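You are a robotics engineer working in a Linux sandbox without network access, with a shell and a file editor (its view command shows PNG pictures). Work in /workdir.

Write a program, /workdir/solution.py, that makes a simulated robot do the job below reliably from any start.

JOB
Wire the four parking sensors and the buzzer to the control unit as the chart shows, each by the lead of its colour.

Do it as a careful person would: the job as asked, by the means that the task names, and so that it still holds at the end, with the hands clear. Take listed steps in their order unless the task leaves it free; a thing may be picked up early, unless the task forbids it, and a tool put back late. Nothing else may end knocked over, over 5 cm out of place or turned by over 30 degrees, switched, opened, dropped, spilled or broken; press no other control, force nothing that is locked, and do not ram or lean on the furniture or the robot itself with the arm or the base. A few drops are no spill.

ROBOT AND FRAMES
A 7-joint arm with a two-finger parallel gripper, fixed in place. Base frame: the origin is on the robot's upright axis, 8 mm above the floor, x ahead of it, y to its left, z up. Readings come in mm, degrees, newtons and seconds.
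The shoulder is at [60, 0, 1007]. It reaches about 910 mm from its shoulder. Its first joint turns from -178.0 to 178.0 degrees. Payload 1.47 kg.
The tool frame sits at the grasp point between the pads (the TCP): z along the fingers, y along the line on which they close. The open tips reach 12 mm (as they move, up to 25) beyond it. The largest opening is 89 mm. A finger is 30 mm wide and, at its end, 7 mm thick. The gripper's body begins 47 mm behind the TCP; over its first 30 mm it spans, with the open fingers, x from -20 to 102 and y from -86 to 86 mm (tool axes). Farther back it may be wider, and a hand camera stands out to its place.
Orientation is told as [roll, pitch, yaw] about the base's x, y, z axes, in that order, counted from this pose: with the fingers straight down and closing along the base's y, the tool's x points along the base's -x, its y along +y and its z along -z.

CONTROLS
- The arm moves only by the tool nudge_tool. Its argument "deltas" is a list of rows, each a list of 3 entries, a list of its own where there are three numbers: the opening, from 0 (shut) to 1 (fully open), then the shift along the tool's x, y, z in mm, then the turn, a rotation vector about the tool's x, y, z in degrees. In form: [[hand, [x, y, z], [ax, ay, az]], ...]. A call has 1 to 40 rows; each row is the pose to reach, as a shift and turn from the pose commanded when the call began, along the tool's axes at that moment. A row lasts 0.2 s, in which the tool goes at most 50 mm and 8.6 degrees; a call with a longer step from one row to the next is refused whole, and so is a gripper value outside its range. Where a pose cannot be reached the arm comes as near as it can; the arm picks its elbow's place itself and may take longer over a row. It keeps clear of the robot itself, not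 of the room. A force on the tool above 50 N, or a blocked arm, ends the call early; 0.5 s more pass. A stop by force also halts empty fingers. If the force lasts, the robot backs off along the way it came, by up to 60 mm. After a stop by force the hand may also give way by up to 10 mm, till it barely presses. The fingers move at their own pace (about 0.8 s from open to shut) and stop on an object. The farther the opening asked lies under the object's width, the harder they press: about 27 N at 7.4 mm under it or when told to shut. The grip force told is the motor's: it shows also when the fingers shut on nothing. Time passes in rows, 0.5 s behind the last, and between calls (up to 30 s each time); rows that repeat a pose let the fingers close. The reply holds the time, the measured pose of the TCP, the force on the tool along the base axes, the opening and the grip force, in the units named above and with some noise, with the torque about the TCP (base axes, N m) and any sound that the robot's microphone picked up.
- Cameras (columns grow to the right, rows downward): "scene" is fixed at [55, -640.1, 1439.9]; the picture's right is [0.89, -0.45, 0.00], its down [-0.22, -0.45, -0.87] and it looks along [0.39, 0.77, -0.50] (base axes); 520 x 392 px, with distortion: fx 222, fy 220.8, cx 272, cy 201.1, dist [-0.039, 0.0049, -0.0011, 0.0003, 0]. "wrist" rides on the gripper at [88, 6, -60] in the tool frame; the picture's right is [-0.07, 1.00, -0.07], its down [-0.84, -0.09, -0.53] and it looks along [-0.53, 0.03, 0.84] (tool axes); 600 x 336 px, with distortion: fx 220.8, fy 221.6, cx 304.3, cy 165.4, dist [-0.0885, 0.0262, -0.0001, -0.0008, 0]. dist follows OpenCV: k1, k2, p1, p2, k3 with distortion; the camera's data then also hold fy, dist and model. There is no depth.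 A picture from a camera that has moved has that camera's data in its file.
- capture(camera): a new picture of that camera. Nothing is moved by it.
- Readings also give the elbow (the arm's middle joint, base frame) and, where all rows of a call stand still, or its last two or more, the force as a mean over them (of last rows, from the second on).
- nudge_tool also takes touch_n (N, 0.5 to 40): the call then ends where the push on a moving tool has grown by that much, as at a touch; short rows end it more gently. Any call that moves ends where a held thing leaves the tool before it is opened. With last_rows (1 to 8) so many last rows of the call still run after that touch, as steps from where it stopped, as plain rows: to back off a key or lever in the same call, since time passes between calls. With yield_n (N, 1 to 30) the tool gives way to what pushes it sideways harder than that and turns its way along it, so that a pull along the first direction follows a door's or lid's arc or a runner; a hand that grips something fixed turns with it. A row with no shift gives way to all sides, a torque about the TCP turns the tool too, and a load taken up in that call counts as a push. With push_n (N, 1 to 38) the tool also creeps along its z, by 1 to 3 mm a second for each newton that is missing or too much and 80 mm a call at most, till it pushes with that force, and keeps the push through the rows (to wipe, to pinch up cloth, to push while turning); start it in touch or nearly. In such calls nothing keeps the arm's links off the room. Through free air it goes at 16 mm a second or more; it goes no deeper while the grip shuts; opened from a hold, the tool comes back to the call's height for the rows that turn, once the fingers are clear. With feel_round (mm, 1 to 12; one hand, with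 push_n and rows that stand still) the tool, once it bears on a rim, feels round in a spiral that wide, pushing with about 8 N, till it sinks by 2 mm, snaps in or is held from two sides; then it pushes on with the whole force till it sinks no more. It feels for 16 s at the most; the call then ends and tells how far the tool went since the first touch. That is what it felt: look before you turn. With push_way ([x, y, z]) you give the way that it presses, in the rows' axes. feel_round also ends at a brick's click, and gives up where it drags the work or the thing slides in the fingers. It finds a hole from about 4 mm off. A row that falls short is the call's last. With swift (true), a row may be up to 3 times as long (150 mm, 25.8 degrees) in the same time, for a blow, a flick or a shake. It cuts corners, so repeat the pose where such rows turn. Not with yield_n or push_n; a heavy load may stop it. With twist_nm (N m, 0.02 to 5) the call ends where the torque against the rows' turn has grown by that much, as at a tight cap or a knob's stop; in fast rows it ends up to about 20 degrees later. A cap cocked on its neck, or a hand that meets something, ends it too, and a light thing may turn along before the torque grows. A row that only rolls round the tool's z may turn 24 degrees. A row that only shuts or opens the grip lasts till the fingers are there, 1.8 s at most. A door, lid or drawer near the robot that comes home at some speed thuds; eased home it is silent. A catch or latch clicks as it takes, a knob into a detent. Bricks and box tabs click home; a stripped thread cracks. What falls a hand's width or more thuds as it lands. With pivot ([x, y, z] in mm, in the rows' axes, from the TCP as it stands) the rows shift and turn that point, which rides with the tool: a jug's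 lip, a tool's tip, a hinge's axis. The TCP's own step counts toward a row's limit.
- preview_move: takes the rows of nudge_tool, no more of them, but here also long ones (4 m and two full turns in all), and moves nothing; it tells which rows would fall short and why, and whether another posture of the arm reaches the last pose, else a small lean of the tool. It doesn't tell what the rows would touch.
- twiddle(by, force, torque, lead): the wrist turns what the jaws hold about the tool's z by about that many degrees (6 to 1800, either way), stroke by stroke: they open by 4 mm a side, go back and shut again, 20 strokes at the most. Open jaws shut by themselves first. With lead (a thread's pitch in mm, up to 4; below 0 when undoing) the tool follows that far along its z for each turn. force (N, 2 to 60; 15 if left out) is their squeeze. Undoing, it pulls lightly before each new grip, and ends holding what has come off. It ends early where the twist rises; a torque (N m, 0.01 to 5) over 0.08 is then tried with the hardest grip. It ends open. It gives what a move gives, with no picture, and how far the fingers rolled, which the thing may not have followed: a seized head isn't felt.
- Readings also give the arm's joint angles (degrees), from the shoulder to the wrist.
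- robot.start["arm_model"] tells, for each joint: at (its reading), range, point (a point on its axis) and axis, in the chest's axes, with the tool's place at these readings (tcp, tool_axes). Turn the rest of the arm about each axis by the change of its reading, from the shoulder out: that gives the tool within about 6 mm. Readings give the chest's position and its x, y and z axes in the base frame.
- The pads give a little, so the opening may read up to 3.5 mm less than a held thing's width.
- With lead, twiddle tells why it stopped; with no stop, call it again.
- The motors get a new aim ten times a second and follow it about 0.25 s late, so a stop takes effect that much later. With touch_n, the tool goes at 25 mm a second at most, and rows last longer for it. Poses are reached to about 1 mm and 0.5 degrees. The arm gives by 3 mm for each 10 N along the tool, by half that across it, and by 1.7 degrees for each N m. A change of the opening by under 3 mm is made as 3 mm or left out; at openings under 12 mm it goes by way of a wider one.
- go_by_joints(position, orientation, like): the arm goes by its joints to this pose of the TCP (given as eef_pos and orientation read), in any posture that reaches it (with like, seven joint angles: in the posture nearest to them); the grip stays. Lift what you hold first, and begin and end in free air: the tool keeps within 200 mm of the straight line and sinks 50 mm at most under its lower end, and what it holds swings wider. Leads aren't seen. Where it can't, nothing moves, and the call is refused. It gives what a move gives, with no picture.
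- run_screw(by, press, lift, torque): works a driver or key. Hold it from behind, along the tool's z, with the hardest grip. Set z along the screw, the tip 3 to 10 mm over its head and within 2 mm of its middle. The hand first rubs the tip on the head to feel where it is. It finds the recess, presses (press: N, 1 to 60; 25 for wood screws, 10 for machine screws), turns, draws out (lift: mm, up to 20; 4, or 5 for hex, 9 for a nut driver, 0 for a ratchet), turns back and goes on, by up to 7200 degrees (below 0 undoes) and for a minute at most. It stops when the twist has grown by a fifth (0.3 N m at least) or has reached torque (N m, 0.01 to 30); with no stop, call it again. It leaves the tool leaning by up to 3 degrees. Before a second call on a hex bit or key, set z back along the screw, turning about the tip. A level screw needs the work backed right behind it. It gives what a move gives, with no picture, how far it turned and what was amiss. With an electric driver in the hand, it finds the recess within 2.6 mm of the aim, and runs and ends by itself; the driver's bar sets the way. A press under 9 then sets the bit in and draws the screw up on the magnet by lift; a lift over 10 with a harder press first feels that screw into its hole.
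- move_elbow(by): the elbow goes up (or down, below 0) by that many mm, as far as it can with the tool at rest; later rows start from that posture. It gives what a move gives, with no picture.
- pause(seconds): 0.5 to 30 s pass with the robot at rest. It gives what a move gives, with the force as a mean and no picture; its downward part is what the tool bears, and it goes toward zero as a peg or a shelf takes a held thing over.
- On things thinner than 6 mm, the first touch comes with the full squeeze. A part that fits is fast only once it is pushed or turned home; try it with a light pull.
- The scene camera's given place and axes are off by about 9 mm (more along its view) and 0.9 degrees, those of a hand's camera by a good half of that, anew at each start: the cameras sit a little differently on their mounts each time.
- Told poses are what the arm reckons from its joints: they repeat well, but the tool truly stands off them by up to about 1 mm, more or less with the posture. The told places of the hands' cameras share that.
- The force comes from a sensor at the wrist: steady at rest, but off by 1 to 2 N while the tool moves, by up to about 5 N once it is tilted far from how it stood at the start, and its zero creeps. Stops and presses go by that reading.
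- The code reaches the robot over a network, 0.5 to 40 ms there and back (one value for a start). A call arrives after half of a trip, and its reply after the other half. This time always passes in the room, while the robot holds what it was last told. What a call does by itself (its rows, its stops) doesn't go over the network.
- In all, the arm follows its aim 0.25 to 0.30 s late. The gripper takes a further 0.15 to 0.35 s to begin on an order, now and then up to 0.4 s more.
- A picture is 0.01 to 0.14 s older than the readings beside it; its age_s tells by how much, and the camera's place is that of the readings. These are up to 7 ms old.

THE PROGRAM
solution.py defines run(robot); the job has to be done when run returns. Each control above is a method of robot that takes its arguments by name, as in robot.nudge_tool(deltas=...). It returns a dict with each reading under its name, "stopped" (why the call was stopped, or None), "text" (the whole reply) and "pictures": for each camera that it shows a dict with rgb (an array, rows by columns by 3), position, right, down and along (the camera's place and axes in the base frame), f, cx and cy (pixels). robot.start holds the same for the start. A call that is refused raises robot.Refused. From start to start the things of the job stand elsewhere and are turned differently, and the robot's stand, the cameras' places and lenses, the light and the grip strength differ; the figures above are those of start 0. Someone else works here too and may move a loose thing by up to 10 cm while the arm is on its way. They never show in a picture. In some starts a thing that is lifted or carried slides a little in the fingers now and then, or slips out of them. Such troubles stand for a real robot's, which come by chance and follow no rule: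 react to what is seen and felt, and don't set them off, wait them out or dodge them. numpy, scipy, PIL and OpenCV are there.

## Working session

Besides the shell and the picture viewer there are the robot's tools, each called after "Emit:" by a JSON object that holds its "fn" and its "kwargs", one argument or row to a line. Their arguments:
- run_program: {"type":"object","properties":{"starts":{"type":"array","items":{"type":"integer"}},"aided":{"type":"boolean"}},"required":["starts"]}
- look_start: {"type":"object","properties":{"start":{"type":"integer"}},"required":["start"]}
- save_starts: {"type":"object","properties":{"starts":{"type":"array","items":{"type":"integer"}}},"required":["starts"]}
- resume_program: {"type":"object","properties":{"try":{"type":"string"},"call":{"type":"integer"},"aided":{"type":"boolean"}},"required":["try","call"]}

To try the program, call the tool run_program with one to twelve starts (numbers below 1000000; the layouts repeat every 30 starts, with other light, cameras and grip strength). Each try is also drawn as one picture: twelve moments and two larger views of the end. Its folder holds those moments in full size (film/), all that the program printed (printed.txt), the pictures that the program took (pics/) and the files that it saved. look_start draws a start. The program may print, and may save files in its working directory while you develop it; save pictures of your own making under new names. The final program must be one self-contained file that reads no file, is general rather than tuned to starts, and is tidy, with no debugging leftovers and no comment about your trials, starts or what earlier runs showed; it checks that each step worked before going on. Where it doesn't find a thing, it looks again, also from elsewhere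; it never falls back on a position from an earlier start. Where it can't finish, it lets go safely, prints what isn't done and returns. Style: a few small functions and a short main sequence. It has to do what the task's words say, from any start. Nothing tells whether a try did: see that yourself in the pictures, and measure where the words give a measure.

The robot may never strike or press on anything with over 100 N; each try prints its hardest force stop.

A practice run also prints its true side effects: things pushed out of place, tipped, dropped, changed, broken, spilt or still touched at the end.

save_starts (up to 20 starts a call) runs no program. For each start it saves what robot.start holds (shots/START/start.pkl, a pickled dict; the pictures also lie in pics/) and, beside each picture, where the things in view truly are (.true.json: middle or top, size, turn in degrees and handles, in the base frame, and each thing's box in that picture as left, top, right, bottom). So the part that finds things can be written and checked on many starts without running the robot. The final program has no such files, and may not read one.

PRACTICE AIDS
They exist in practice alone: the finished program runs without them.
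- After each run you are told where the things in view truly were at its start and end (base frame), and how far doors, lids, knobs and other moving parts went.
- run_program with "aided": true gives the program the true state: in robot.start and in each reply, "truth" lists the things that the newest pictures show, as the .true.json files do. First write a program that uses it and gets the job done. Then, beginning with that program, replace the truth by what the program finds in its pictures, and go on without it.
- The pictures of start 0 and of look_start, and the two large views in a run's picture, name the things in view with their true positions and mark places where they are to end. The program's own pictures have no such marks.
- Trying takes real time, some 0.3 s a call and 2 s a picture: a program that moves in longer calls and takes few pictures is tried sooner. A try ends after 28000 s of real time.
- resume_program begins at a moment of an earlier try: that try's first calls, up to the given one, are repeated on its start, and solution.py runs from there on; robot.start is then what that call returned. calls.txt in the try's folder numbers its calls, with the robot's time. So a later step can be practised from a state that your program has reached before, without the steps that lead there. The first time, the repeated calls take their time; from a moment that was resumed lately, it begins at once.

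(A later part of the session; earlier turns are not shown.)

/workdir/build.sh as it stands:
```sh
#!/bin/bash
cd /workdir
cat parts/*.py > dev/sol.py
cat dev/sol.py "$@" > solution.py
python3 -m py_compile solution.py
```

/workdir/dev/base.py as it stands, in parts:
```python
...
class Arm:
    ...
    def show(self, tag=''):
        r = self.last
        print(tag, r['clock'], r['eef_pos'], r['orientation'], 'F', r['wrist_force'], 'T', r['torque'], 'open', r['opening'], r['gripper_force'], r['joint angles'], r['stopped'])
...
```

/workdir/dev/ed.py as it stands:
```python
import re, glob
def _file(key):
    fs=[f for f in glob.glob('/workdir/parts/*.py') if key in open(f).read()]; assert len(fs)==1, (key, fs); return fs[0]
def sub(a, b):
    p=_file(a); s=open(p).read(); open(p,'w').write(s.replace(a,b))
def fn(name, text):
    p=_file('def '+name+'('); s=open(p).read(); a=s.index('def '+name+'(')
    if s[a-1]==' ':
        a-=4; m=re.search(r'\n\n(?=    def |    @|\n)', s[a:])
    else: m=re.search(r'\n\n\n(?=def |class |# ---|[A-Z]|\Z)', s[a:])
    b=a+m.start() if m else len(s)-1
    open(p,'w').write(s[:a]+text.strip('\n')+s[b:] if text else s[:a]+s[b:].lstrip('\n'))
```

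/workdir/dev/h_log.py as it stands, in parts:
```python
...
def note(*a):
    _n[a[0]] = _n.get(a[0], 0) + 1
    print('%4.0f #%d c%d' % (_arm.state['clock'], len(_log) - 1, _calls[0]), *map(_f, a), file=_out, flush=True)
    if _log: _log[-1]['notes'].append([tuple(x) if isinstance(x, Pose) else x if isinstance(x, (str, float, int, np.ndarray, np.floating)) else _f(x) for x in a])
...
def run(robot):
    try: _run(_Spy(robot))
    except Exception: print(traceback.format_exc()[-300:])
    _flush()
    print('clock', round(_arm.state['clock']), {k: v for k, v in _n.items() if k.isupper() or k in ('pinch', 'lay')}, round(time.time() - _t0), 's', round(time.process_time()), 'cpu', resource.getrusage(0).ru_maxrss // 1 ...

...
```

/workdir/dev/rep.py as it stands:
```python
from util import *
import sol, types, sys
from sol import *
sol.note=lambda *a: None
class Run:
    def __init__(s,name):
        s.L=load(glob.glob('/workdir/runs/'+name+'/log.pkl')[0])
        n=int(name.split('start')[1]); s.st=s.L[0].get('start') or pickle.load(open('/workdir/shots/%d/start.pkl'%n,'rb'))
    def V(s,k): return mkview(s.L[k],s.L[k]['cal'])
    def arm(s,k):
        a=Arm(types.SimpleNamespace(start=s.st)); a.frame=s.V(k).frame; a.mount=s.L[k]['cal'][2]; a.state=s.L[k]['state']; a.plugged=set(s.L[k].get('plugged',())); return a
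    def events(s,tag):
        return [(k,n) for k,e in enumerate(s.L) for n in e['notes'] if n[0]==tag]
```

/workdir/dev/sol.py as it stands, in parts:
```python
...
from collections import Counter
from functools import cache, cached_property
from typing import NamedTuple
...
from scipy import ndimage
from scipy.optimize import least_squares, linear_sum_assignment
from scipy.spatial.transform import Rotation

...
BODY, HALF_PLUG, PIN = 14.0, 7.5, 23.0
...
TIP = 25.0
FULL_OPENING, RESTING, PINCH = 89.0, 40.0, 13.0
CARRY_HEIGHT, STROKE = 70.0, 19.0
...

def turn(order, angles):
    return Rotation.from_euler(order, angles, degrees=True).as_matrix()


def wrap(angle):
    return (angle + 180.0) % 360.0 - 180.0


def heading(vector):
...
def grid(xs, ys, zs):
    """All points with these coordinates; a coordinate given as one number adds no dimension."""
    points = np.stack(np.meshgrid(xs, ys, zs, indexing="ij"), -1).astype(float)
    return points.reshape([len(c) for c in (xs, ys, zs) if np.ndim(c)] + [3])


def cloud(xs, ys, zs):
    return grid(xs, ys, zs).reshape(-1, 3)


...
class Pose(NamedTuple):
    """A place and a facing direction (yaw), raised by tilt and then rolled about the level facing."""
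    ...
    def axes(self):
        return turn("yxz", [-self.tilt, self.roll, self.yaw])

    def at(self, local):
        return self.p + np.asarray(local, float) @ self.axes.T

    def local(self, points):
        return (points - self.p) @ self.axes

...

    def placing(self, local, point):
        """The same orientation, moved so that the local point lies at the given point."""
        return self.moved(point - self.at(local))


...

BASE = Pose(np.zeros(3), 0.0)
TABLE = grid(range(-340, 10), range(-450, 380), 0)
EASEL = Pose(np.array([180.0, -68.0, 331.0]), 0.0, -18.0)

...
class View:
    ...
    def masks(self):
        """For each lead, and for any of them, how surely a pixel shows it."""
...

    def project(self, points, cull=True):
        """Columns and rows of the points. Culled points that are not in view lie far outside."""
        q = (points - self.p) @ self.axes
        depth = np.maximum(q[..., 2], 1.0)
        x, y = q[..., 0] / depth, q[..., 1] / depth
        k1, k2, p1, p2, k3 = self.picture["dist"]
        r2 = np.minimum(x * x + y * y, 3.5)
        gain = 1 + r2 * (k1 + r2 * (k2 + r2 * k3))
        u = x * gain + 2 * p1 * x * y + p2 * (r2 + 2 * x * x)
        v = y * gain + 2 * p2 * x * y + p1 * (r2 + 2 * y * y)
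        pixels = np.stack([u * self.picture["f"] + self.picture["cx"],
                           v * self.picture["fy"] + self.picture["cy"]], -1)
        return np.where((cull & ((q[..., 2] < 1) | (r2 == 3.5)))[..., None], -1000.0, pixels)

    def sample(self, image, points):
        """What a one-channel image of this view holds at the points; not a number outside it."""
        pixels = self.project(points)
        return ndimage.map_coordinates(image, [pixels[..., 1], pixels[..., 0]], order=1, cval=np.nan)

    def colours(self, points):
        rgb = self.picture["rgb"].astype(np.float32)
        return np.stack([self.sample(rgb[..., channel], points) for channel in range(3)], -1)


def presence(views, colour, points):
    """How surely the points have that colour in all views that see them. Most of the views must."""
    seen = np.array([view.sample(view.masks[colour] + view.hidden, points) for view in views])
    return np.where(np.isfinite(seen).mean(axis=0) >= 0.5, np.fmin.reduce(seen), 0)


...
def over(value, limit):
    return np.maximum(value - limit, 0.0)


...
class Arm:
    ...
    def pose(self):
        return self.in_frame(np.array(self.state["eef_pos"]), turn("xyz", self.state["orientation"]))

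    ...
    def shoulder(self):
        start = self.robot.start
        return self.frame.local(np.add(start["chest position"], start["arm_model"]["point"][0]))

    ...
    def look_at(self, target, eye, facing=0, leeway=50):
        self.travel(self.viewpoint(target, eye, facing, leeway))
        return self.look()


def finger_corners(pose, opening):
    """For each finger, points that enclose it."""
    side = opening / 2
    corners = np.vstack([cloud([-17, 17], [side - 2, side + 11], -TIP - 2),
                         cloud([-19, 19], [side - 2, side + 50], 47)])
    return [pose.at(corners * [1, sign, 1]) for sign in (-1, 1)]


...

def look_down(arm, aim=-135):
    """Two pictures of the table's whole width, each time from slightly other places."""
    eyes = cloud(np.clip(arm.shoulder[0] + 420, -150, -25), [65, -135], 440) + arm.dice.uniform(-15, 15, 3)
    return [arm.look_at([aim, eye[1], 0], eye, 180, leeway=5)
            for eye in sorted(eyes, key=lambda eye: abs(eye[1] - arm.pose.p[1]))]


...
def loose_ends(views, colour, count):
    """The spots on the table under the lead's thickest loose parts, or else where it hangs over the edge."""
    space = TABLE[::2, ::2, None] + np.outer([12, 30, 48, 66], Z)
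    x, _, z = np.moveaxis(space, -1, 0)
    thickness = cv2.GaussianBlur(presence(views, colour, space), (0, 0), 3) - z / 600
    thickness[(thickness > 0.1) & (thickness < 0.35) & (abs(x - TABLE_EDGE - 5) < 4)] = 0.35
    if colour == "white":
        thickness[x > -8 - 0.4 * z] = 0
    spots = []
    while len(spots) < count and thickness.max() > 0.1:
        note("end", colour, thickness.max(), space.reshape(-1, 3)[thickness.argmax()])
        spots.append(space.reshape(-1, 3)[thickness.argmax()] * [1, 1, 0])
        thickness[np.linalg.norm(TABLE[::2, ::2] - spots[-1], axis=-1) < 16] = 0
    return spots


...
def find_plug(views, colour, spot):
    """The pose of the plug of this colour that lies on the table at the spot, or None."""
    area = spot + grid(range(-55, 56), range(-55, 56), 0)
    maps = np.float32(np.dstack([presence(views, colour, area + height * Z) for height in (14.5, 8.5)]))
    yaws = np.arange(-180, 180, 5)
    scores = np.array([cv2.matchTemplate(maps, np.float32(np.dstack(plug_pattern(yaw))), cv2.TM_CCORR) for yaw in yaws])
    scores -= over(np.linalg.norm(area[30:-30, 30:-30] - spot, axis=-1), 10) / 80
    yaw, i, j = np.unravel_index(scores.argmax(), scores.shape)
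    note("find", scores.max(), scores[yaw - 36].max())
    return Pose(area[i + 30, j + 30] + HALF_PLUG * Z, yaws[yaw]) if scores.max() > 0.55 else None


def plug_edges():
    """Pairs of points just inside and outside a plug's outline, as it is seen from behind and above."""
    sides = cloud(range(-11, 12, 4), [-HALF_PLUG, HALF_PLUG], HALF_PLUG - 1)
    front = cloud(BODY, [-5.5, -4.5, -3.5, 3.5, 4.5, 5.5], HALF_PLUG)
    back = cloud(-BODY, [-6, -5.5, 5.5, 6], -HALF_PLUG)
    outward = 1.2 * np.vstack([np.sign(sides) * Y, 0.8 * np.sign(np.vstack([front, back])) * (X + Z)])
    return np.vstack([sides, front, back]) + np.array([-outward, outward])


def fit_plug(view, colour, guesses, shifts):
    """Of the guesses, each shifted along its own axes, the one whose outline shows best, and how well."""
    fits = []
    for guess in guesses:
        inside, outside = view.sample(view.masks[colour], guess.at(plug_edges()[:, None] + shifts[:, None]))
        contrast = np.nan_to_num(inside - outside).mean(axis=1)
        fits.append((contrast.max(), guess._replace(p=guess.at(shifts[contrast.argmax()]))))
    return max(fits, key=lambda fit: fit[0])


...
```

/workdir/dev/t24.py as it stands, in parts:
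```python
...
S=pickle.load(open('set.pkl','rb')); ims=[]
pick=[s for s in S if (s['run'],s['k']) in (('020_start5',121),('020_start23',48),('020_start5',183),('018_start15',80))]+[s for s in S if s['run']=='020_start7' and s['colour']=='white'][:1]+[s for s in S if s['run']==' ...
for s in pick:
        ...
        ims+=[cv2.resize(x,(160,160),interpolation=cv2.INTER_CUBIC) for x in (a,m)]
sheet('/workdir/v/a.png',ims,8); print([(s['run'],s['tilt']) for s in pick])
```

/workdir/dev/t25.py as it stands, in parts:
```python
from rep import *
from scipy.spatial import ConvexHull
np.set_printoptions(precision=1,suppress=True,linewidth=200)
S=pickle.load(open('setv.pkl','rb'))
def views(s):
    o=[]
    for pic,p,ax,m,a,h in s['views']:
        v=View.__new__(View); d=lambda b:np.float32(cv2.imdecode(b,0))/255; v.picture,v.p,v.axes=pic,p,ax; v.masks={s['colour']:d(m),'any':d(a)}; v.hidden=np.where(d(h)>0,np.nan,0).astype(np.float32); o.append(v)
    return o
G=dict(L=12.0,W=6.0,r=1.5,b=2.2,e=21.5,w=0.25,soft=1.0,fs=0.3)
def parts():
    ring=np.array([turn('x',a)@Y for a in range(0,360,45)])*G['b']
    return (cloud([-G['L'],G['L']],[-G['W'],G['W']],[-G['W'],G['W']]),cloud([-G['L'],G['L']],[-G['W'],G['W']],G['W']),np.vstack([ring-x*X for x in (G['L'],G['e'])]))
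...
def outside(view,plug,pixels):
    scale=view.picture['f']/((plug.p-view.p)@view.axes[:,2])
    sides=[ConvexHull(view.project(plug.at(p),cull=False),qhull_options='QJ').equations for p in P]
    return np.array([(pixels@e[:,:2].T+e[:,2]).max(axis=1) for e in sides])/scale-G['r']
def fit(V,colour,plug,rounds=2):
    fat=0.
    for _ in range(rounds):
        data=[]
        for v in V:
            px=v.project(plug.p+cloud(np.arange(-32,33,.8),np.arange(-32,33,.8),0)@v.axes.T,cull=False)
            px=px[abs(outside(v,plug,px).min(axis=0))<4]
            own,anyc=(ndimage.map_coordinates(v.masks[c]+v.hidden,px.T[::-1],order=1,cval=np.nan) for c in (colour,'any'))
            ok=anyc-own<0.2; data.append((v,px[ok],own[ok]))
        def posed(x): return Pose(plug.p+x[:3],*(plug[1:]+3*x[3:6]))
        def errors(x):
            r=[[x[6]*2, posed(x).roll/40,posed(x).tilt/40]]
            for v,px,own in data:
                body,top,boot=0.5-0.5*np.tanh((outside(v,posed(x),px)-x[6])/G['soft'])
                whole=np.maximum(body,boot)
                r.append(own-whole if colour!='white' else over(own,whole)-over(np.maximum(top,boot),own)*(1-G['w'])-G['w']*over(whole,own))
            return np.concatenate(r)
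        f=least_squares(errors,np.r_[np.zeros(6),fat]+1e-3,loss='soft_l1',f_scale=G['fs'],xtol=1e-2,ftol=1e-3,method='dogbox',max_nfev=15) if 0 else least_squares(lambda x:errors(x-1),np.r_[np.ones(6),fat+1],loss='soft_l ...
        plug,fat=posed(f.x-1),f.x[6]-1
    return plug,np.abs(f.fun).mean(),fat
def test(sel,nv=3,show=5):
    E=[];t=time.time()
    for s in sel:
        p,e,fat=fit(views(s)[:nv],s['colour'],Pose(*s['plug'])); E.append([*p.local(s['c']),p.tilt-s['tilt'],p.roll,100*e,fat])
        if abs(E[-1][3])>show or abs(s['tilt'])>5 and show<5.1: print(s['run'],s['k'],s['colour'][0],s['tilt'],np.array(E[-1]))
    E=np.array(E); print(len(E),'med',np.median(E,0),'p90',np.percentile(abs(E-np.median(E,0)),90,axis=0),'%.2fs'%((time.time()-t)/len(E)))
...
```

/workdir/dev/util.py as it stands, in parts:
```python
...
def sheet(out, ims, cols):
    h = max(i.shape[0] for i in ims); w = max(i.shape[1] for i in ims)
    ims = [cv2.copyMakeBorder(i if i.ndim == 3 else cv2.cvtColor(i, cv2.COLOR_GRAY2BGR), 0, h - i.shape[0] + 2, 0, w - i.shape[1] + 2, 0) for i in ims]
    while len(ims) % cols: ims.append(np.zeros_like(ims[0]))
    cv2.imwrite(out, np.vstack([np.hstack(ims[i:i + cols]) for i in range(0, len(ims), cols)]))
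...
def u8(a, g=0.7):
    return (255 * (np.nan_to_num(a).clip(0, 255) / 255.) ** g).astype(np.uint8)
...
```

```bash
cd /workdir/dev; cat > t26.py <<'E'
import t25; from t25 import *
sel=[s for s in S if s['colour']!='white' and s['hov']][::4]+[s for s in S if abs(s['tilt'])>5 and s['colour']!='white'][::2]
base=dict(G)
for ch in [{},dict(L=11),dict(L=11.5),dict(L=12.5),dict(b=1.7),dict(b=2.7),dict(e=20),dict(e=23),dict(soft=.6),dict(fs=1),dict(fs=.1),dict(W=6.8,L=12.8,b=3,e=22.3,r=.7),dict(W=5.2,L=11.2,b=1.4,e=20.7,r=2.3)]:
    G.update(base); G.update(ch); t25.P=parts(); print(ch,end=' '); test(sel,3,99)
G.update(base); t25.P=parts(); test(sel,4,99)
E
python3 t26.py
```

```text
{} 40 med [ 0.8  0.   0.3 -2.7 -0.8  9.7  0.1] p90 [0.9 0.6 1.7 4.8 7.1 5.6 0.4] 0.09s
{'L': 11} 40 med [ 0.4  0.   0.3 -3.3 -0.6 10.5  0.4] p90 [1.  0.6 1.7 6.2 6.3 5.8 0.4] 0.09s
{'L': 11.5} 40 med [ 0.6  0.   0.3 -3.  -1.1 10.   0.2] p90 [1.  0.6 1.7 5.7 6.5 5.7 0.4] 0.10s
{'L': 12.5} 40 med [ 0.9 -0.   0.3 -2.1 -0.9  9.4 -0. ] p90 [0.9 0.6 1.7 3.6 8.  5.7 0.4] 0.10s
{'b': 1.7} 40 med [ 0.9  0.   0.4 -3.1 -0.9 10.3  0.2] p90 [0.9 0.6 1.8 5.  6.5 5.4 0.4] 0.10s
{'b': 2.7} 40 med [ 0.7  0.   0.1 -2.  -0.7  9.3  0. ] p90 [0.9 0.6 1.8 4.2 7.8 5.7 0.4] 0.10s
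{'e': 20} 40 med [ 0.9  0.   0.4 -3.1 -0.9 10.1  0.1] p90 [0.9 0.6 1.8 5.3 7.  5.7 0.4] 0.09s
{'e': 23} 40 med [ 0.7  0.   0.2 -2.1 -0.6  9.6  0. ] p90 [0.9 0.6 1.8 4.2 7.3 5.4 0.4] 0.09s
{'soft': 0.6} 40 med [ 0.7  0.   0.3 -2.2 -0.6 10.1  0.1] p90 [0.9 0.6 1.7 4.2 6.5 6.8 0.4] 0.12s
{'fs': 1} 40 med [ 0.9  0.   0.3 -2.7 -0.8  9.8  0.1] p90 [0.9 0.6 1.7 4.8 7.  5.7 0.4] 0.10s
{'fs': 0.1} 40 med [ 0.8  0.   0.3 -2.3 -0.5  9.6  0.1] p90 [0.9 0.6 1.8 4.2 7.4 5.5 0.4] 0.10s
{'W': 6.8, 'L': 12.8, 'b': 3, 'e': 22.3, 'r': 0.7} 40 med [ 0.8  0.   0.6 -3.5 -0.6  9.8 -0. ] p90 [0.8 0.6 1.8 5.4 6.8 5.4 0.4] 0.10s
{'W': 5.2, 'L': 11.2, 'b': 1.4, 'e': 20.7, 'r': 2.3} 40 med [ 0.7  0.   0.1 -1.5 -1.1  9.6  0.3] p90 [0.9 0.6 1.8 4.1 8.  5.5 0.4] 0.10s
40 med [ 0.8 -0.   0.2 -0.1 -1.2  9.7  0.1] p90 [0.9 0.6 1.5 3.5 6.4 4.9 0.4] 0.12s
```

```bash
cd /workdir/dev; python3 - <<'E'
s=open('t25.py').read()
s=s.replace("            px=px[abs(outside(v,plug,px).min(axis=0))<4]\n","""            sc=v.picture['f']/((plug.p-v.p)@v.axes[:,2])
            px=px[(abs(outside(v,plug,px).min(axis=0))<G['band'])&(np.linalg.norm(px-v.project(plug.at([-G['cx'],0,0]),cull=False),axis=1)>G['cr']*sc)]
""").replace("G=dict(L=12.0,W=6.0,r=1.5,b=2.2,e=21.5,","G=dict(band=4,cx=28,cr=5,L=12.5,W=6.0,r=1.5,b=2.5,e=22.5,")
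s=s.replace("def test(",'''def multi(V,colour,plug):
    if not G.get('multi'): return fit(V,colour,plug)
    return min((fit(V,colour,plug._replace(roll=r,yaw=plug.yaw+y)) for r in (-20,20) for y in G['multi']),key=lambda f:f[1])
def test(''').replace("p,e,fat=fit(views","p,e,fat=multi(views")
open('t25.py','w').write(s)
s=open('t26.py').read()
a=s.index('[{}'); b=s.index(']:\n')
s=s[:a]+"[{},dict(cx=26),dict(cx=30,cr=7),dict(L=13),dict(b=2),dict(b=3),dict(e=24),dict(soft=.6),dict(W=5.2,L=11.7,b=1.7,e=21.7,r=2.3),dict(W=4.5,L=11,b=1,e=21,r=3),dict(multi=[0]),dict(multi=[0,180])"+s[b:]
open('t26.py','w').write(s)
E
python3 t26.py
```

```text
{} 40 med [ 0.5 -0.   0.2 -1.5 -0.4  7.  -0.1] p90 [1.  0.7 1.8 3.8 8.  6.5 0.4] 0.10s
{'cx': 26} 40 med [ 0.6 -0.   0.2 -1.9 -0.4  6.9 -0.1] p90 [1.  0.7 1.8 3.7 7.9 6.8 0.4] 0.10s
{'cx': 30, 'cr': 7} 40 med [ 0.6 -0.   0.2 -1.6 -0.4  7.1 -0.1] p90 [1.  0.7 1.8 3.8 7.9 6.6 0.4] 0.10s
{'L': 13} 40 med [ 0.7 -0.1  0.3 -1.1 -0.3  6.9 -0.2] p90 [1.  0.7 1.8 3.1 8.1 6.6 0.4] 0.10s
{'b': 2} 40 med [ 0.6 -0.   0.3 -1.9 -0.5  7.5 -0.1] p90 [1.  0.6 1.8 3.9 7.7 6.6 0.4] 0.09s
{'b': 3} 40 med [ 0.4 -0.1  0.2 -1.4 -0.2  6.8 -0.2] p90 [1.1 0.7 1.9 4.2 8.2 6.7 0.4] 0.10s
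{'e': 24} 40 med [ 0.6 -0.   0.2 -1.4 -0.4  7.  -0.1] p90 [1.  0.7 1.8 3.5 7.9 6.5 0.4] 0.09s
{'soft': 0.6} 40 med [ 0.5 -0.   0.2 -1.4 -0.3  7.5 -0.1] p90 [0.9 0.6 1.9 3.8 7.6 7.8 0.4] 0.11s
{'W': 5.2, 'L': 11.7, 'b': 1.7, 'e': 21.7, 'r': 2.3} 40 med [ 0.5 -0.   0.1 -0.7 -0.4  7.   0. ] p90 [1.  0.7 1.8 3.4 8.6 6.5 0.4] 0.10s
{'W': 4.5, 'L': 11, 'b': 1, 'e': 21, 'r': 3} 40 med [ 0.4 -0.  -0.   0.3 -0.7  7.1  0.1] p90 [1.  0.7 1.8 3.2 9.8 6.5 0.4] 0.10s
{'multi': [0]} 40 med [ 0.5  0.  -0.1 -0.   0.4  8.1 -0.2] p90 [ 1.   1.   1.3  5.  48.5  4.3  0.5] 0.22s
{'multi': [0, 180]} 40 med [ 0.5  0.  -0.1 -0.   0.4  8.1 -0.2] p90 [ 1.   1.   1.3  5.  48.5  4.3  0.5] 0.46s
40 med [ 0.5  0.  -0.  -0.3 -0.   7.4 -0.2] p90 [ 0.9  0.8  1.1  4.7 49.4  3.9  0.4] 0.61s
```

```bash
cd /workdir/dev; python3 - <<'E'
import re
s=open('t25.py').read()
s=re.sub(r"f=least_squares\(errors.*","f=least_squares(lambda x:errors(x-1),np.r_[np.ones(6),fat+1],diff_step=1e-3,ftol=G['ftol'],max_nfev=25)",s).replace("G=dict(band=4,cx=28,cr=5,L=12.5,W=6.0,r=1.5,b=2.5,e=22.5,","G=dict(ftol=1e-3,band=4,cx=28,cr=5,L=12.2,W=5.5,r=2,b=2,e=22,")
open('t25.py','w').write(s)
s=open('t26.py').read()
a=s.index('[{}'); b=s.index(']:\n')
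s=s[:a]+"[{},dict(ftol=1e-5),dict(multi=[0]),dict(multi=[0],ftol=1e-5)"+s[b:].replace("G.update(base);","G.clear(); G.update(base);")
open('t26.py','w').write(s)
E
python3 t26.py; cat > t27.py <<'E'
from t25 import *
G['multi']=[0]; ims=[]
pick=[s for s in S if (s['run'],s['k']) in (('020_start5',121),('020_start23',48),('020_start23',84),('018_start9',69),('018_start12',96))]+[s for s in S if s['run']=='020_start7' and s['hov']][:3]
for s in pick:
    V=views(s); p,e,fat=multi(V,s['colour'],Pose(*s['plug'])); print(s['run'],s['tilt'],np.array([*p.local(s['c']),p.tilt,p.roll,100*e,fat])); R=Run(s['run'])
    for j in range(4):
        v=R.V(s['k']-2+j); g=p.p+grid(np.arange(-32,32,.4),np.arange(-32,32,.4),0).swapaxes(0,1)@v.axes.T; im=u8(v.colours(g)[...,::-1],.7).copy()
        d=outside(v,p,v.project(g).reshape(-1,2)).min(0).reshape(160,160); im[abs(d-fat)<.2]=(255,0,255); ims.append(im)
sheet('/workdir/v/a.png',ims,8)
E
python3 t27.py
```

```text
{} 40 med [ 0.6 -0.1  0.1 -0.8 -0.6  6.9 -0.1] p90 [1.  0.7 1.9 3.5 9.8 6.9 0.4] 0.11s
{'ftol': 1e-05} 40 med [ 0.6 -0.1  0.1 -0.8 -0.6  6.9 -0.1] p90 [1.  0.7 1.9 3.9 9.7 6.9 0.4] 0.17s
{'multi': [0]} 40 med [ 0.6 -0.  -0.2  1.2  0.5  8.  -0.1] p90 [ 1.   1.   1.4  4.4 49.   4.4  0.5] 0.25s
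{'multi': [0], 'ftol': 1e-05} 40 med [ 0.6  0.1 -0.2  1.3  0.3  8.  -0.1] p90 [ 1.   0.9  1.4  4.4 49.2  4.4  0.5] 0.40s
40 med [ 0.5 -0.   0.  -0.8 -1.2  7.  -0.1] p90 [ 1.   0.6  1.4  3.2 10.1  6.2  0.4] 0.14s
018_start12 -13 [  0.6   0.1   0.5 -17.8  41.7  11.8  -0.4]
018_start9 0 [  0.8  -0.   -0.1  -2.1 -31.7   7.1  -0.1]
020_start23 14 [  0.7  -0.6   0.   21.4 -48.    8.9  -0.2]
020_start23 11 [  1.2  -0.2   0.   16.5 -49.4   9.    0. ]
020_start5 -14 [  0.7   1.2  -1.8 -12.1  -1.    6.   -0.5]
020_start7 0 [ 0.5  0.2 -0.4  0.8  0.6  5.9 -0.2]
020_start7 0 [ 0.4  0.3 -0.2  0.4 -0.1  9.   0. ]
020_start7 0 [ 1.  -0.5 -1.2  1.8  5.9  5.1 -0.5]
```

View /workdir/v/a.png

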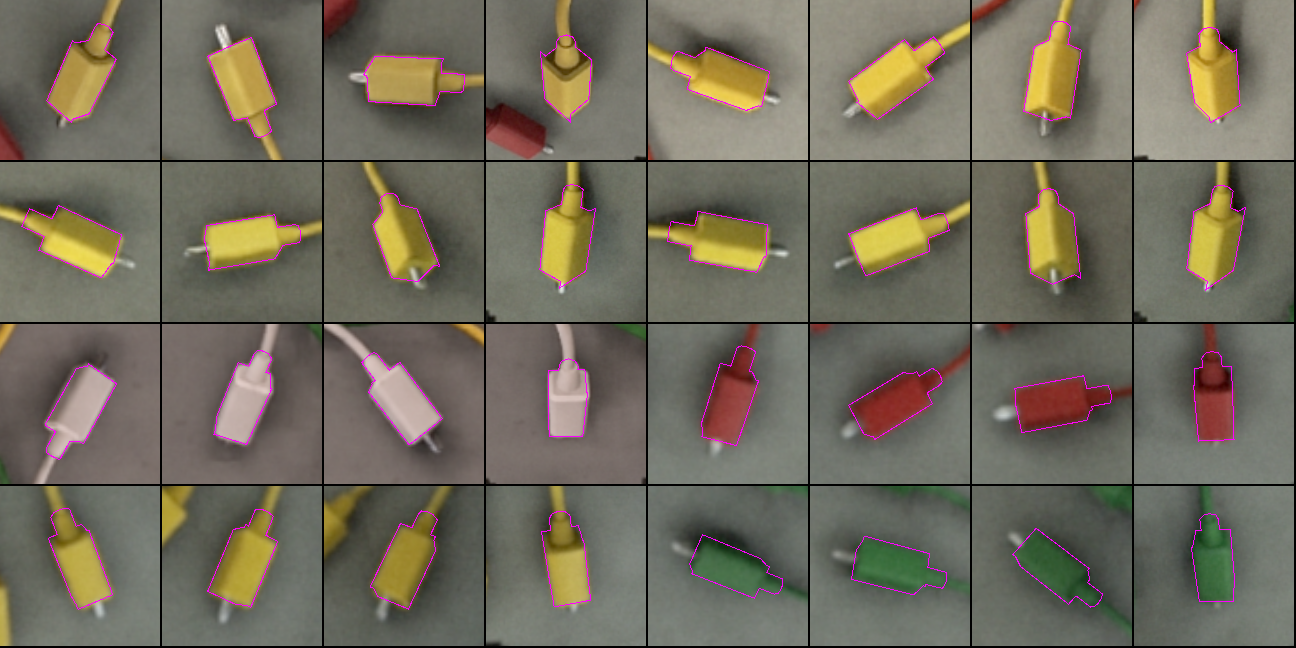

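```bash
cd /workdir/dev; cat > t28.py <<'E'
from rep import *
ims=[]
for n in sys.argv[1:]:
    R=Run(n); last=None
    for k,e in R.events('CONNECT'):
        if isinstance(e[4],tuple) or (last is not None and np.linalg.norm(last-e[3])<9): continue
        if abs(e[3][1]-153)<3: continue
        last=e[3]; v=R.V(k-1); T=[t for t in R.L[k-1]['truth'] if t['name']==e[1]+' plug']; t=min(T,key=lambda t:np.linalg.norm(v.frame.local(np.array(t['centre']))-e[3]))
        c=v.frame.local(np.array(t['centre'])); print(n,k,e[1],e[3][:2],c.round(),t['tilt']-90)
        g=c+grid(np.arange(-80,80,.8),np.arange(-80,80,.8),0).swapaxes(0,1)@v.axes.T; im=u8(v.colours(g)[...,::-1],.7).copy(); cv2.putText(im,str(k),(3,12),0,.4,(0,255,255)); ims.append(im)
sheet('/workdir/v/a.png',ims,6)
E
python3 t28.py 020_start{1,3,5,8,18,23,26} 018_start12
```

```text
020_start1 98 white [-320.   20.] [-263.  -24.    7.] 0
020_start3 25 yellow [-160.   74.] [-159.   74.    9.] -2
020_start5 75 white [-132.  -24.] [-132.  -18.    7.] 0
020_start5 92 blue [-192. -332.] [ -12. -364.   44.] 0
020_start5 97 blue [-204. -320.] [ -12. -364.   44.] 0
020_start5 102 blue [-220. -322.] [ -13. -363.   45.] -1
020_start8 61 red [-20.  32.] [-19.  32.  41.] 11
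020_start8 94 white [-316.  144.] [-200.  -89.    8.] -2
020_start8 99 white [-186.   70.] [-200.  -89.    8.] -2
020_start8 104 white [-198.  -74.] [-200.  -89.    8.] -1
020_start23 115 white [-128.   58.] [-14.  -1.  45.] 1
020_start23 153 blue [-156. -106.] [-158. -111.    8.] 0
020_start23 158 white [-84.  22.] [-14.  -1.  45.] 2
020_start23 192 yellow [-108.  -44.] [-101.  -53.   10.] 6
018_start12 119 yellow [-180.  198.] [-182.  196.   13.] -24
018_start12 124 yellow [-208.  138.] [-210.  138.   13.] -21
```

View /workdir/v/a.png

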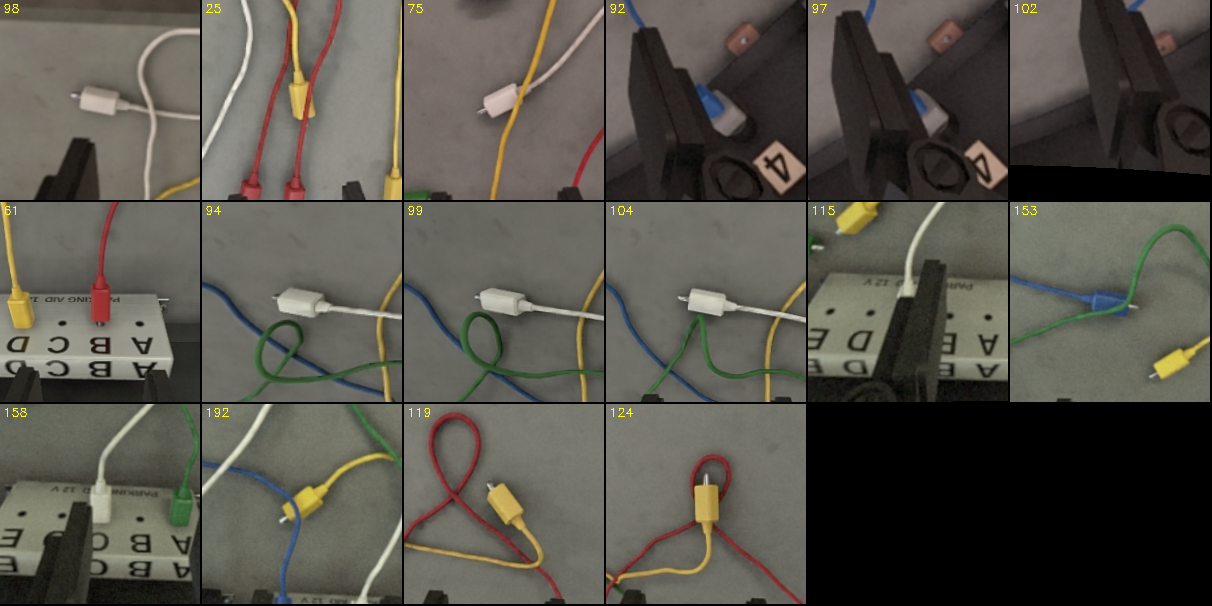

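```bash
cd /workdir/dev; cat > t29.py <<'E'
from rep import *
ims=[]
for n,k,c in (('020_start8',99,'white'),('020_start5',97,'blue'),('020_start23',115,'white'),('020_start1',98,'white')):
    R=Run(n)
    for j in (k-4,k-3):
        v=R.V(j); ims+=[cv2.resize(x,(375,210),interpolation=cv2.INTER_AREA) for x in (u8(v.picture['rgb'][...,::-1].astype(float),.8),np.uint8(255*np.nan_to_num(v.masks[c]+v.hidden,nan=.2)))]
    print(n,[v.frame.local(np.array(t['centre'])).round() for t in R.L[j]['truth'] if t['name']==c+' plug'])
sheet('/workdir/v/a.png',ims,4)
E
python3 t29.py; python3 lg.py 020_start8 | cut -c1-200 | head -4
```

```text
020_start8 [array([-13.,   0.,  45.]), array([-200.,  -89.,    8.])]
020_start5 [array([-265.,  -29.,    7.]), array([ -12., -364.,   44.])]
020_start23 [array([-283.,  -61.,    8.]), array([-14.,  -1.,  45.])]
020_start1 [array([-14.,   0.,  44.]), array([-263.,  -24.,    7.])]
== 020_start8
270 #35 yellow s2 -58 34 <-56 31 -75> | MOVE 4 <-77 71 26 260> 13 4 37 | LAY -120 80
446 #54 red B -220 142 <-221 141 -95> | g 7 <12 0> 21 | ih 2.6 -0.2 4 -13 | 6xMISS | TROUBLE the arm falls short of a pose c352
563 #61 red B -20 32 0 None | MOVE 5 <-58 33 26 350> 13 4 38 | LAY -90 10
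```

View /workdir/v/a.png

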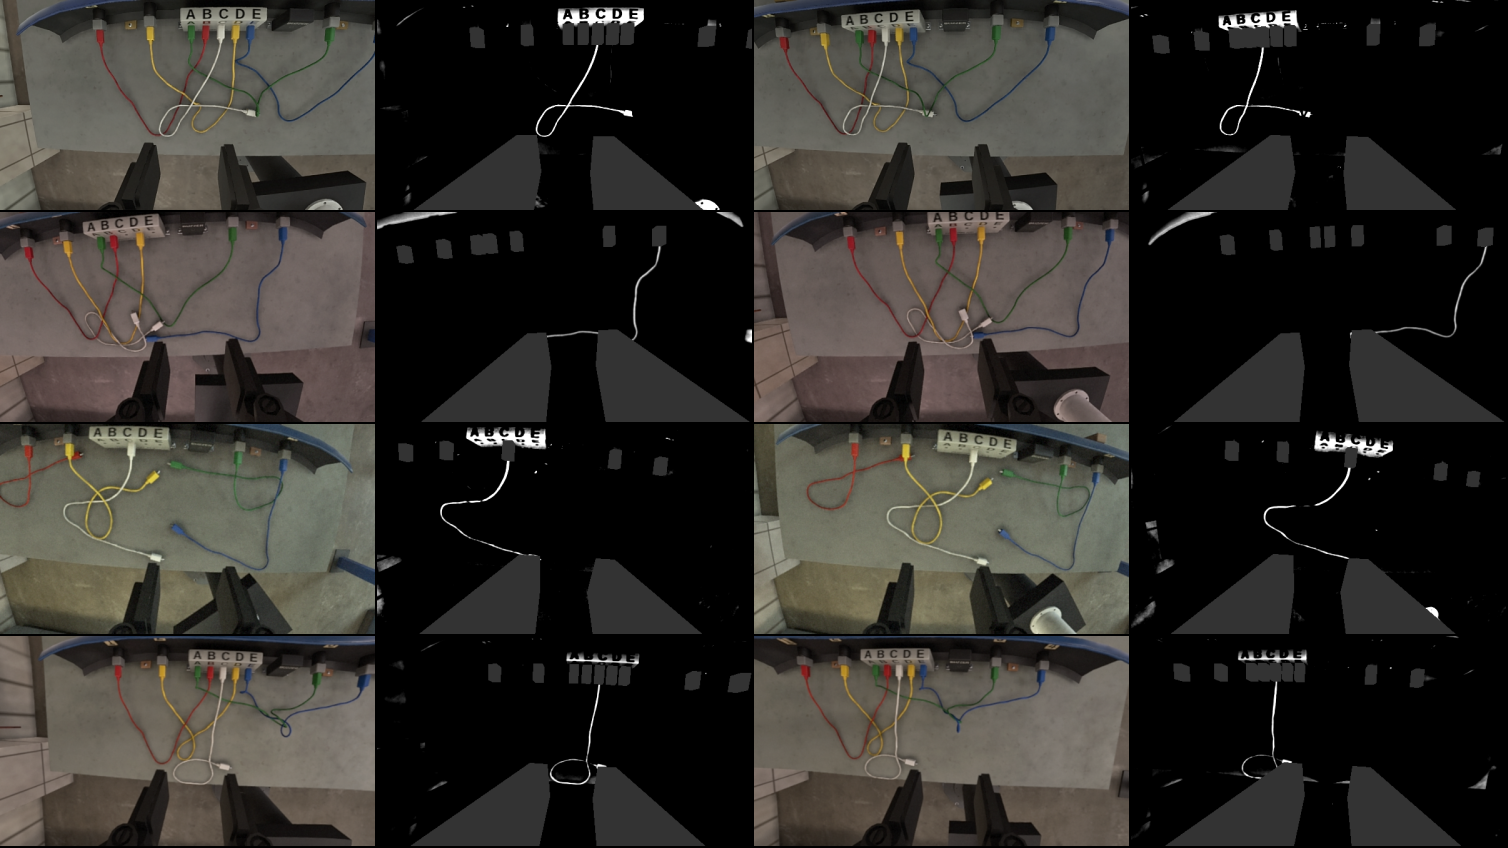

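```bash
cd /workdir/dev; python3 - <<'E'
from ed import *
sub("from scipy.spatial.transform import Rotation","from scipy.spatial import ConvexHull\nfrom scipy.spatial.transform import Rotation")
sub("89.0, 40.0, 13.0","89.0, 17.0, 13.0")
sub('''cloud([-17, 17], [side - 2, side + 11], -TIP - 2)''','''cloud([-16, 16], [side - 1, side + 9], -TIP - 1)''')
sub('''

BASE = Pose(''','''

class End(NamedTuple):
    """A lead's loose end: its spot on the table, close views of it, and its plug's pose if that shows."""
    colour: str
    spot: np.ndarray
    views: list
    plug: Pose


BASE = Pose(''')
fn('presence','''
def presence(views, colour, points, behind_leads=False):
    """How surely the points have that colour in all views that see them. Half of the views must."""
    seen = np.array([view.sample(view.unscreened(colour) if behind_leads else view.masks[colour] + view.hidden, points)
                     for view in views])
    return np.where(np.isfinite(seen).mean(axis=0) >= 0.5, np.fmin.reduce(seen), 0)
''')
sub('''    def project(self''','''    def unscreened(self, colour):
        """The colour's mask, with not a number where a screen or another lead may be in the way."""
        others = ndimage.maximum_filter(self.masks["any"] - self.masks[colour], 3) > 0.4
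        return np.where(others & (self.masks[colour] < 0.5), np.nan, self.masks[colour] + self.hidden)

    def project(self''')
sub("presence(views, colour, space), (0, 0), 3)","presence(views, colour, space, behind_leads=True), (0, 0), 3)")
fn('look_down','''
def look_down(arm, aim=-150):
    """Two pictures of the table's whole width, each time from slightly other places."""
    x, jitter = np.clip(arm.shoulder[0] + 420, -150, -25), arm.dice.uniform(-1, 1, 3) * [15, 30, 15]
    return [arm.look_at(jitter + [aim, y, 0], jitter + [x, y, 440], 180, leeway=5)
            for y in sorted((70, -145), key=lambda y: abs(y - arm.pose.p[1]))]
''')
fn('plug_edges','''
@cache
def plug_cores():
    """The corners of a plug's top face, body, boot and first bit of cord, each 2 mm inside its surface."""
    ring = np.array([2 * turn("x", angle) @ Y for angle in range(0, 360, 60)])
    body = cloud([2 - BODY, BODY - 2], *2 * [[2 - HALF_PLUG, HALF_PLUG - 2]])
    return body[1::2], body, np.vstack([ring - 12 * X, ring - 22 * X]), np.vstack([ring / 9 - 22 * X, ring / 9 - 34 * X])


def outline_gaps(view, plug, spin, pixels):
    """How far the pixels lie outside each part of a plug that is spun about its own axis."""
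    scale = view.picture["f"] / ((plug.p - view.p) @ view.axes[:, 2])
    hulls = [ConvexHull(view.project(plug.at(core @ turn("x", spin)), cull=False), qhull_options="QJ").equations
             for core in plug_cores()]
    return np.array([(pixels @ hull[:, :2].T + hull[:, 2]).max(axis=1) for hull in hulls]) / scale - 2
''')
fn('fit_plug','''
def fit_plug(views, colour, guess):
    """The pose near the guess, either way round, whose outline fits the views; None if none does.

    Its cord can hold a plug tilted or on an edge. The shaded sides of a white plug may not show.
    """
    patches = []
    for view in views:
        pixels = view.project(guess.p + cloud(range(-32, 33), range(-32, 33), 0) @ view.axes.T, cull=False)
        gaps = [outline_gaps(view, plug, 0, pixels)[:3] for plug in (guess, guess.reversed())]
        seen = ndimage.map_coordinates(view.unscreened(colour), pixels.T[::-1], order=1, cval=np.nan)
        near = np.isfinite(seen) & (np.min(gaps, axis=(0, 1)) < 4.5)
        patches.append((view, pixels[near], seen[near]))

    def errors(values):
        plug, spin, swell = Pose(values[:3], *values[3:5]), values[5], values[6]
        misses = [[8 * swell, spin / 60, plug.tilt / 40]]
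        for view, pixels, seen in patches:
            top, body, boot, cord = 0.5 - 0.5 * np.tanh(outline_gaps(view, plug, spin, pixels) - swell)
            whole = np.max([body, boot, cord], axis=0)
            shade = over(whole, np.max([top, boot, cord, seen], axis=0))
            misses.append(whole - seen - 0.75 * shade * (colour == "white"))
        return np.concatenate(misses)

    fit = min((least_squares(errors, [*plug.p, plug.yaw, plug.tilt, spin, 0], x_scale=[1, 1, 1, 4, 4, 12, 0.5], ftol=2e-3,
                             jac=lambda values: approx_fprime(values, errors, 0.01), max_nfev=15)
               for plug in (guess, guess.reversed()) for spin in (0, 40)), key=lambda fit: fit.cost)
    misfits = np.split(fit.fun[3:] ** 2, np.cumsum([len(seen) for _, _, seen in patches[:-1]]))
    misfit = max((misses.sum() + 20) / (len(misses) + 20) for misses in misfits)
    note("fit", misfit, fit.x)
    return Pose(fit.x[:3], wrap(fit.x[3]), fit.x[4]) if misfit < 0.15 else None
''')
sub("import least_squares, linear","import approx_fprime, least_squares, linear")
sub('''    def placing(self''','''    def reversed(self):
        return Pose(self.p, self.yaw + 180, -self.tilt, -self.roll)

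    def placing(self''')
sub("return Pose(area[i + 30, j + 30] + HALF_PLUG * Z, yaws[yaw]) if scores.max() > 0.55 else None","guess = Pose(area[i + 30, j + 30] + HALF_PLUG * Z, yaws[yaw])\n    return fit_plug(views, colour, guess) if scores.max() > 0.35 else None")
sub("presence(views, colour, area + height * Z) for height in (14.5, 8.5)","presence(views, colour, area + z * Z, behind_leads=True) for z in (14.5, 8.5)")
E
cd ..; ./build.sh dev/h_log.py; cd dev; cat > t30.py <<'E'
from rep import *
np.set_printoptions(precision=1,suppress=True,linewidth=200)
N={}; sol.note=lambda t,*a: N.__setitem__(t,a)
E=[];H=[];t0=time.time()
for d in sorted(glob.glob('/workdir/runs/%s*/log.pkl'%sys.argv[1])):
    n=d.split('/')[-2]
    if len(open(d,"rb").read(99))<99: continue
    R=Run(n); last=None
    for k,e in R.events('CONNECT'):
        if last is not None and np.linalg.norm(last-e[3])<3: continue
        last=e[3]; V=[R.V(j) for j in (k-2,k-1,k)]; f=V[0].frame; N.clear(); p=find_plug(V,e[1],e[3])
        T=[t for j in (k-2,k-1,k) for t in (R.L[j]['truth'] or []) if t['name']==e[1]+' plug']
        if not T: continue
        t=min(T,key=lambda t:np.linalg.norm(f.local(np.array(t['centre']))-(p.p if p else e[3]))); c=f.local(np.array(t['centre'])); there=np.linalg.norm(c-e[3])<25
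        if p is None:
            if (there or 'fit' in N) and abs(e[3][1]-153)>2: print('none',n,k,e[1],there,'%.2f'%N['find'][0],'fit' in N and '%.2f'%N['fit'][0])
            continue
        r=[*p.local(c),p.tilt-t['tilt']+90,100*N['fit'][0]]; E.append(r)
        if abs(r[3])>5 or np.abs(r[:3]).max()>2.7 or r[4]>11: print('off',n,k,e[1],t['tilt']-90,np.array(r),'%.2f'%N['find'][0])
        if k+1<len(R.L) and any(x[0]=='hover' for x in R.L[k+1]['notes']):
            q=fit_plug(V+[R.V(k+1)],e[1],p)
            if q: H.append([*q.local(c),q.tilt-t['tilt']+90,100*N['fit'][0]])
            if not q or abs(H[-1][3])>3.5: print('hover',n,k,e[1],q and np.array(H[-1]),'%.2f'%N['fit'][0])
for A in (E,H): print(len(A),np.median(A,0),np.percentile(np.abs(A-np.median(A,0)),90,axis=0),np.abs(A).max(0))
print(time.time()-t0)
E
python3 t30.py '0[12][80]_' 2>&1 | grep -v "^none 010" | tail -40
```

```text
Traceback (most recent call last):
  File "/workdir/dev/t30.py", line 9, in <module>
    for k,e in R.events('CONNECT'):
               ~~~~~~~~^^^^^^^^^^^
  File "/workdir/dev/rep.py", line 13, in events
    return [(k,n) for k,e in enumerate(s.L) for n in e['notes'] if n[0]==tag]
                                                     ~^^^^^^^^^
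KeyError: 'notes'
```

```bash
cd /workdir/dev; (python3 t30.py 018 > o1.txt 2>&1 &  python3 t30.py 020 > o2.txt 2>&1; wait); tail -22 o1.txt | sed 's/_start//'; tail -28 o2.txt | sed 's/_start//'
```

```text
off 01812 39 red 0 [-0.5 -0.2 -1.6  3.9 13.3] 0.83
hover 01812 39 red [-1.1 -0.2 -2.8  8.1 14.4] 0.14
off 01812 124 yellow -21 [ 1.   0.3  0.7  9.  10. ] 0.56
off 0183 45 yellow 0 [ 0.4  1.4 -1.3  8.3  9.8] 0.51
off 0183 50 red 0 [-2.4  2.2 -1.3  4.  15. ] 0.72
none 0183 73 blue True 0.92 1.00
none 0183 86 blue True 0.92 1.00
none 0183 109 white True 0.90 1.00
none 0183 116 red True 0.78 1.00
hover 0184 29 green [-1.   0.2 -2.3  6.3 12.7] 0.13
off 0189 39 red 0 [-0.9 -2.5 -1.1  1.2 14.8] 0.79
hover 0189 39 red None 0.19
88 [ 0.3  0.1 -0.5  1.3  3.3] [1.  0.8 1.4 2.6 3.9] [ 2.4  2.5  2.4  9.  15. ]
60 [ 0.4  0.1 -0.5  0.   3.5] [1.1 0.6 1.2 1.9 2.4] [ 1.5  1.3  2.8  8.1 14.4]
277.84012150764465
hover 02026 13 yellow [-0.5  0.2 -0.1  3.6  5. ] 0.05
none 0203 94 blue True 0.91 1.00
none 0203 101 white True 0.90 1.00
off 0205 32 yellow 0 [-2.4  0.7 -0.9  2.  12.7] 0.75
off 0205 75 white 0 [  2.    3.4  -7.1 -15.8   5.2] 0.62
none 0205 92 blue False 0.35 0.25
none 0205 97 blue False 0.37 0.25
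hover 0205 169 white None 1.00
off 0205 195 white 0 [-0.1 -1.5 -3.4  4.1  3.4] 0.88
none 0208 99 white False 0.38 0.15
136 [ 0.4  0.1 -0.4  0.9  3.2] [1.3 1.  1.4 2.6 2.6] [ 2.4  3.4  7.1 15.8 12.7]
93 [ 0.4 -0.  -0.2  0.7  3.3] [1.2 0.9 1.4 2.3 2.2] [2.  1.9 3.  3.6 9.8]
333.39032649993896
```

```bash
cd /workdir/dev; python3 - <<'E'
from ed import *
fn('fit_plug','''
def outline_patch(view, colour, guess):
    """The pixels round a guessed plug that tell about its outline, and how surely they show it."""
    pixels = view.project(guess.p + cloud(range(-32, 33), range(-32, 33), 0) @ view.axes.T, cull=False)
    gaps = np.min([outline_gaps(view, plug, 0, pixels)[:3] for plug in (guess, guess.reversed())], axis=(0, 1))
    seen = ndimage.map_coordinates(view.unscreened(colour), pixels.T[::-1], order=1, cval=np.nan)
    deep_inside = ndimage.minimum_filter(seen.reshape(65, 65) > 0.5, 5).ravel()
    telling = np.isfinite(seen) & (gaps < 4.5) & ~deep_inside
    return view, pixels[telling], seen[telling]


def fit_plug(views, colour, guess):
    """The pose near the guess, either way round, whose outline fits the views; None if none does.

    A plug mostly lies flat, but its cord can hold it tilted or on an edge. Shaded white may not show.
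    """
    patches = [outline_patch(view, colour, guess) for view in views]

    def errors(values):
        plug, spin, swell = Pose(values[:3], *values[3:5]), values[5], values[6]
        lift = plug.at(plug_cores()[1] @ turn("x", spin))[:, 2].min() - 2
        misses = [[8 * swell, 5 * np.tanh(lift / 2), 2 * np.tanh(plug.tilt / 3)]]
        for view, pixels, seen in patches:
            top, body, boot, cord = 0.5 - 0.5 * np.tanh(outline_gaps(view, plug, spin, pixels) - swell)
            whole = np.max([body, boot, cord], axis=0)
            shade = over(whole, np.max([top, boot, cord, seen], axis=0))
            misses.append(whole - seen - 0.75 * shade * (colour == "white"))
        return np.concatenate(misses)

    fits = [least_squares(errors, [*plug.p, plug.yaw, plug.tilt, spin, 0], partial(approx_fprime, f=errors, epsilon=0.01),
                          x_scale=[1, 1, 1, 4, 4, 12, 0.5], ftol=3e-3, max_nfev=12)
            for plug in (guess, guess.reversed()) for spin in (0, 40)]
    fit = min(fits, key=lambda fit: fit.cost)
    misfits = np.split(fit.fun[3:] ** 2, np.cumsum([len(seen) for _, _, seen in patches[:-1]]))
    misfit = max(misses.sum() / (len(misses) + 50) for misses in misfits)
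    note("fit", misfit, fit.x)
    return Pose(fit.x[:3], wrap(fit.x[3]), fit.x[4]) if misfit < 0.15 else None
''')
sub("cache, cached_property","cache, cached_property, partial")
fn('turn','''
def turn(order, angles):
    """The rotation about the named fixed axes, one after the other."""
    axes = np.eye(3)
    for name, angle in zip(order, np.radians(np.atleast_1d(angles))):
        axes = cv2.Rodrigues(angle * np.eye(3)["xyz".index(name)])[0] @ axes
    return axes
''')
E
cd ..; ./build.sh dev/h_log.py; cd dev; python3 - <<'E'
from rep import *
import cProfile,pstats
R=Run('020_start3'); V=[R.V(j) for j in (92,93,94)]
print([np.isnan(v.hidden).mean() for v in V],[(round(v.hand.tilt),round(v.hand.roll)) for v in V])
v=[v for v in V if np.isnan(v.hidden).mean()>.4][0]; print([int(np.abs(v.project(c,cull=False)).max()) for c in v.screens])
e=[e for k,e in R.events('CONNECT') if k==94][0]
cProfile.run('find_plug(V,e[1],e[3])','/tmp/p'); pstats.Stats('/tmp/p').sort_stats('tottime').print_stats(6)
E
```

```text
[np.float64(1.0), np.float64(0.1522123015873016), np.float64(0.1570982142857143)] [(-7, 14), (-4, -11), (-2, 1)]
[446, 553, 543, 316, 404, 673, 518, 490, 36995, 1711]
Mon Jan  4 12:52:55 2027    /tmp/p

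         233278 function calls (233227 primitive calls) in 0.668 seconds

   Ordered by: internal time
   List reduced from 318 to 6 due to restriction <6>

   ncalls  tottime  percall  cumtime  percall filename:lineno(function)
    13013    0.152    0.000    0.152    0.000 {method 'reduce' of 'numpy.ufunc' objects}
      684    0.095    0.000    0.364    0.001 /workdir/dev/sol.py:666(outline_gaps)
       72    0.072    0.001    0.072    0.001 {matchTemplate}
     2754    0.067    0.000    0.078    0.000 /workdir/dev/sol.py:184(project)
    11926    0.046    0.000    0.046    0.000 {Rodrigues}
     6002    0.037    0.000    0.118    0.000 /workdir/dev/sol.py:55(turn)
```

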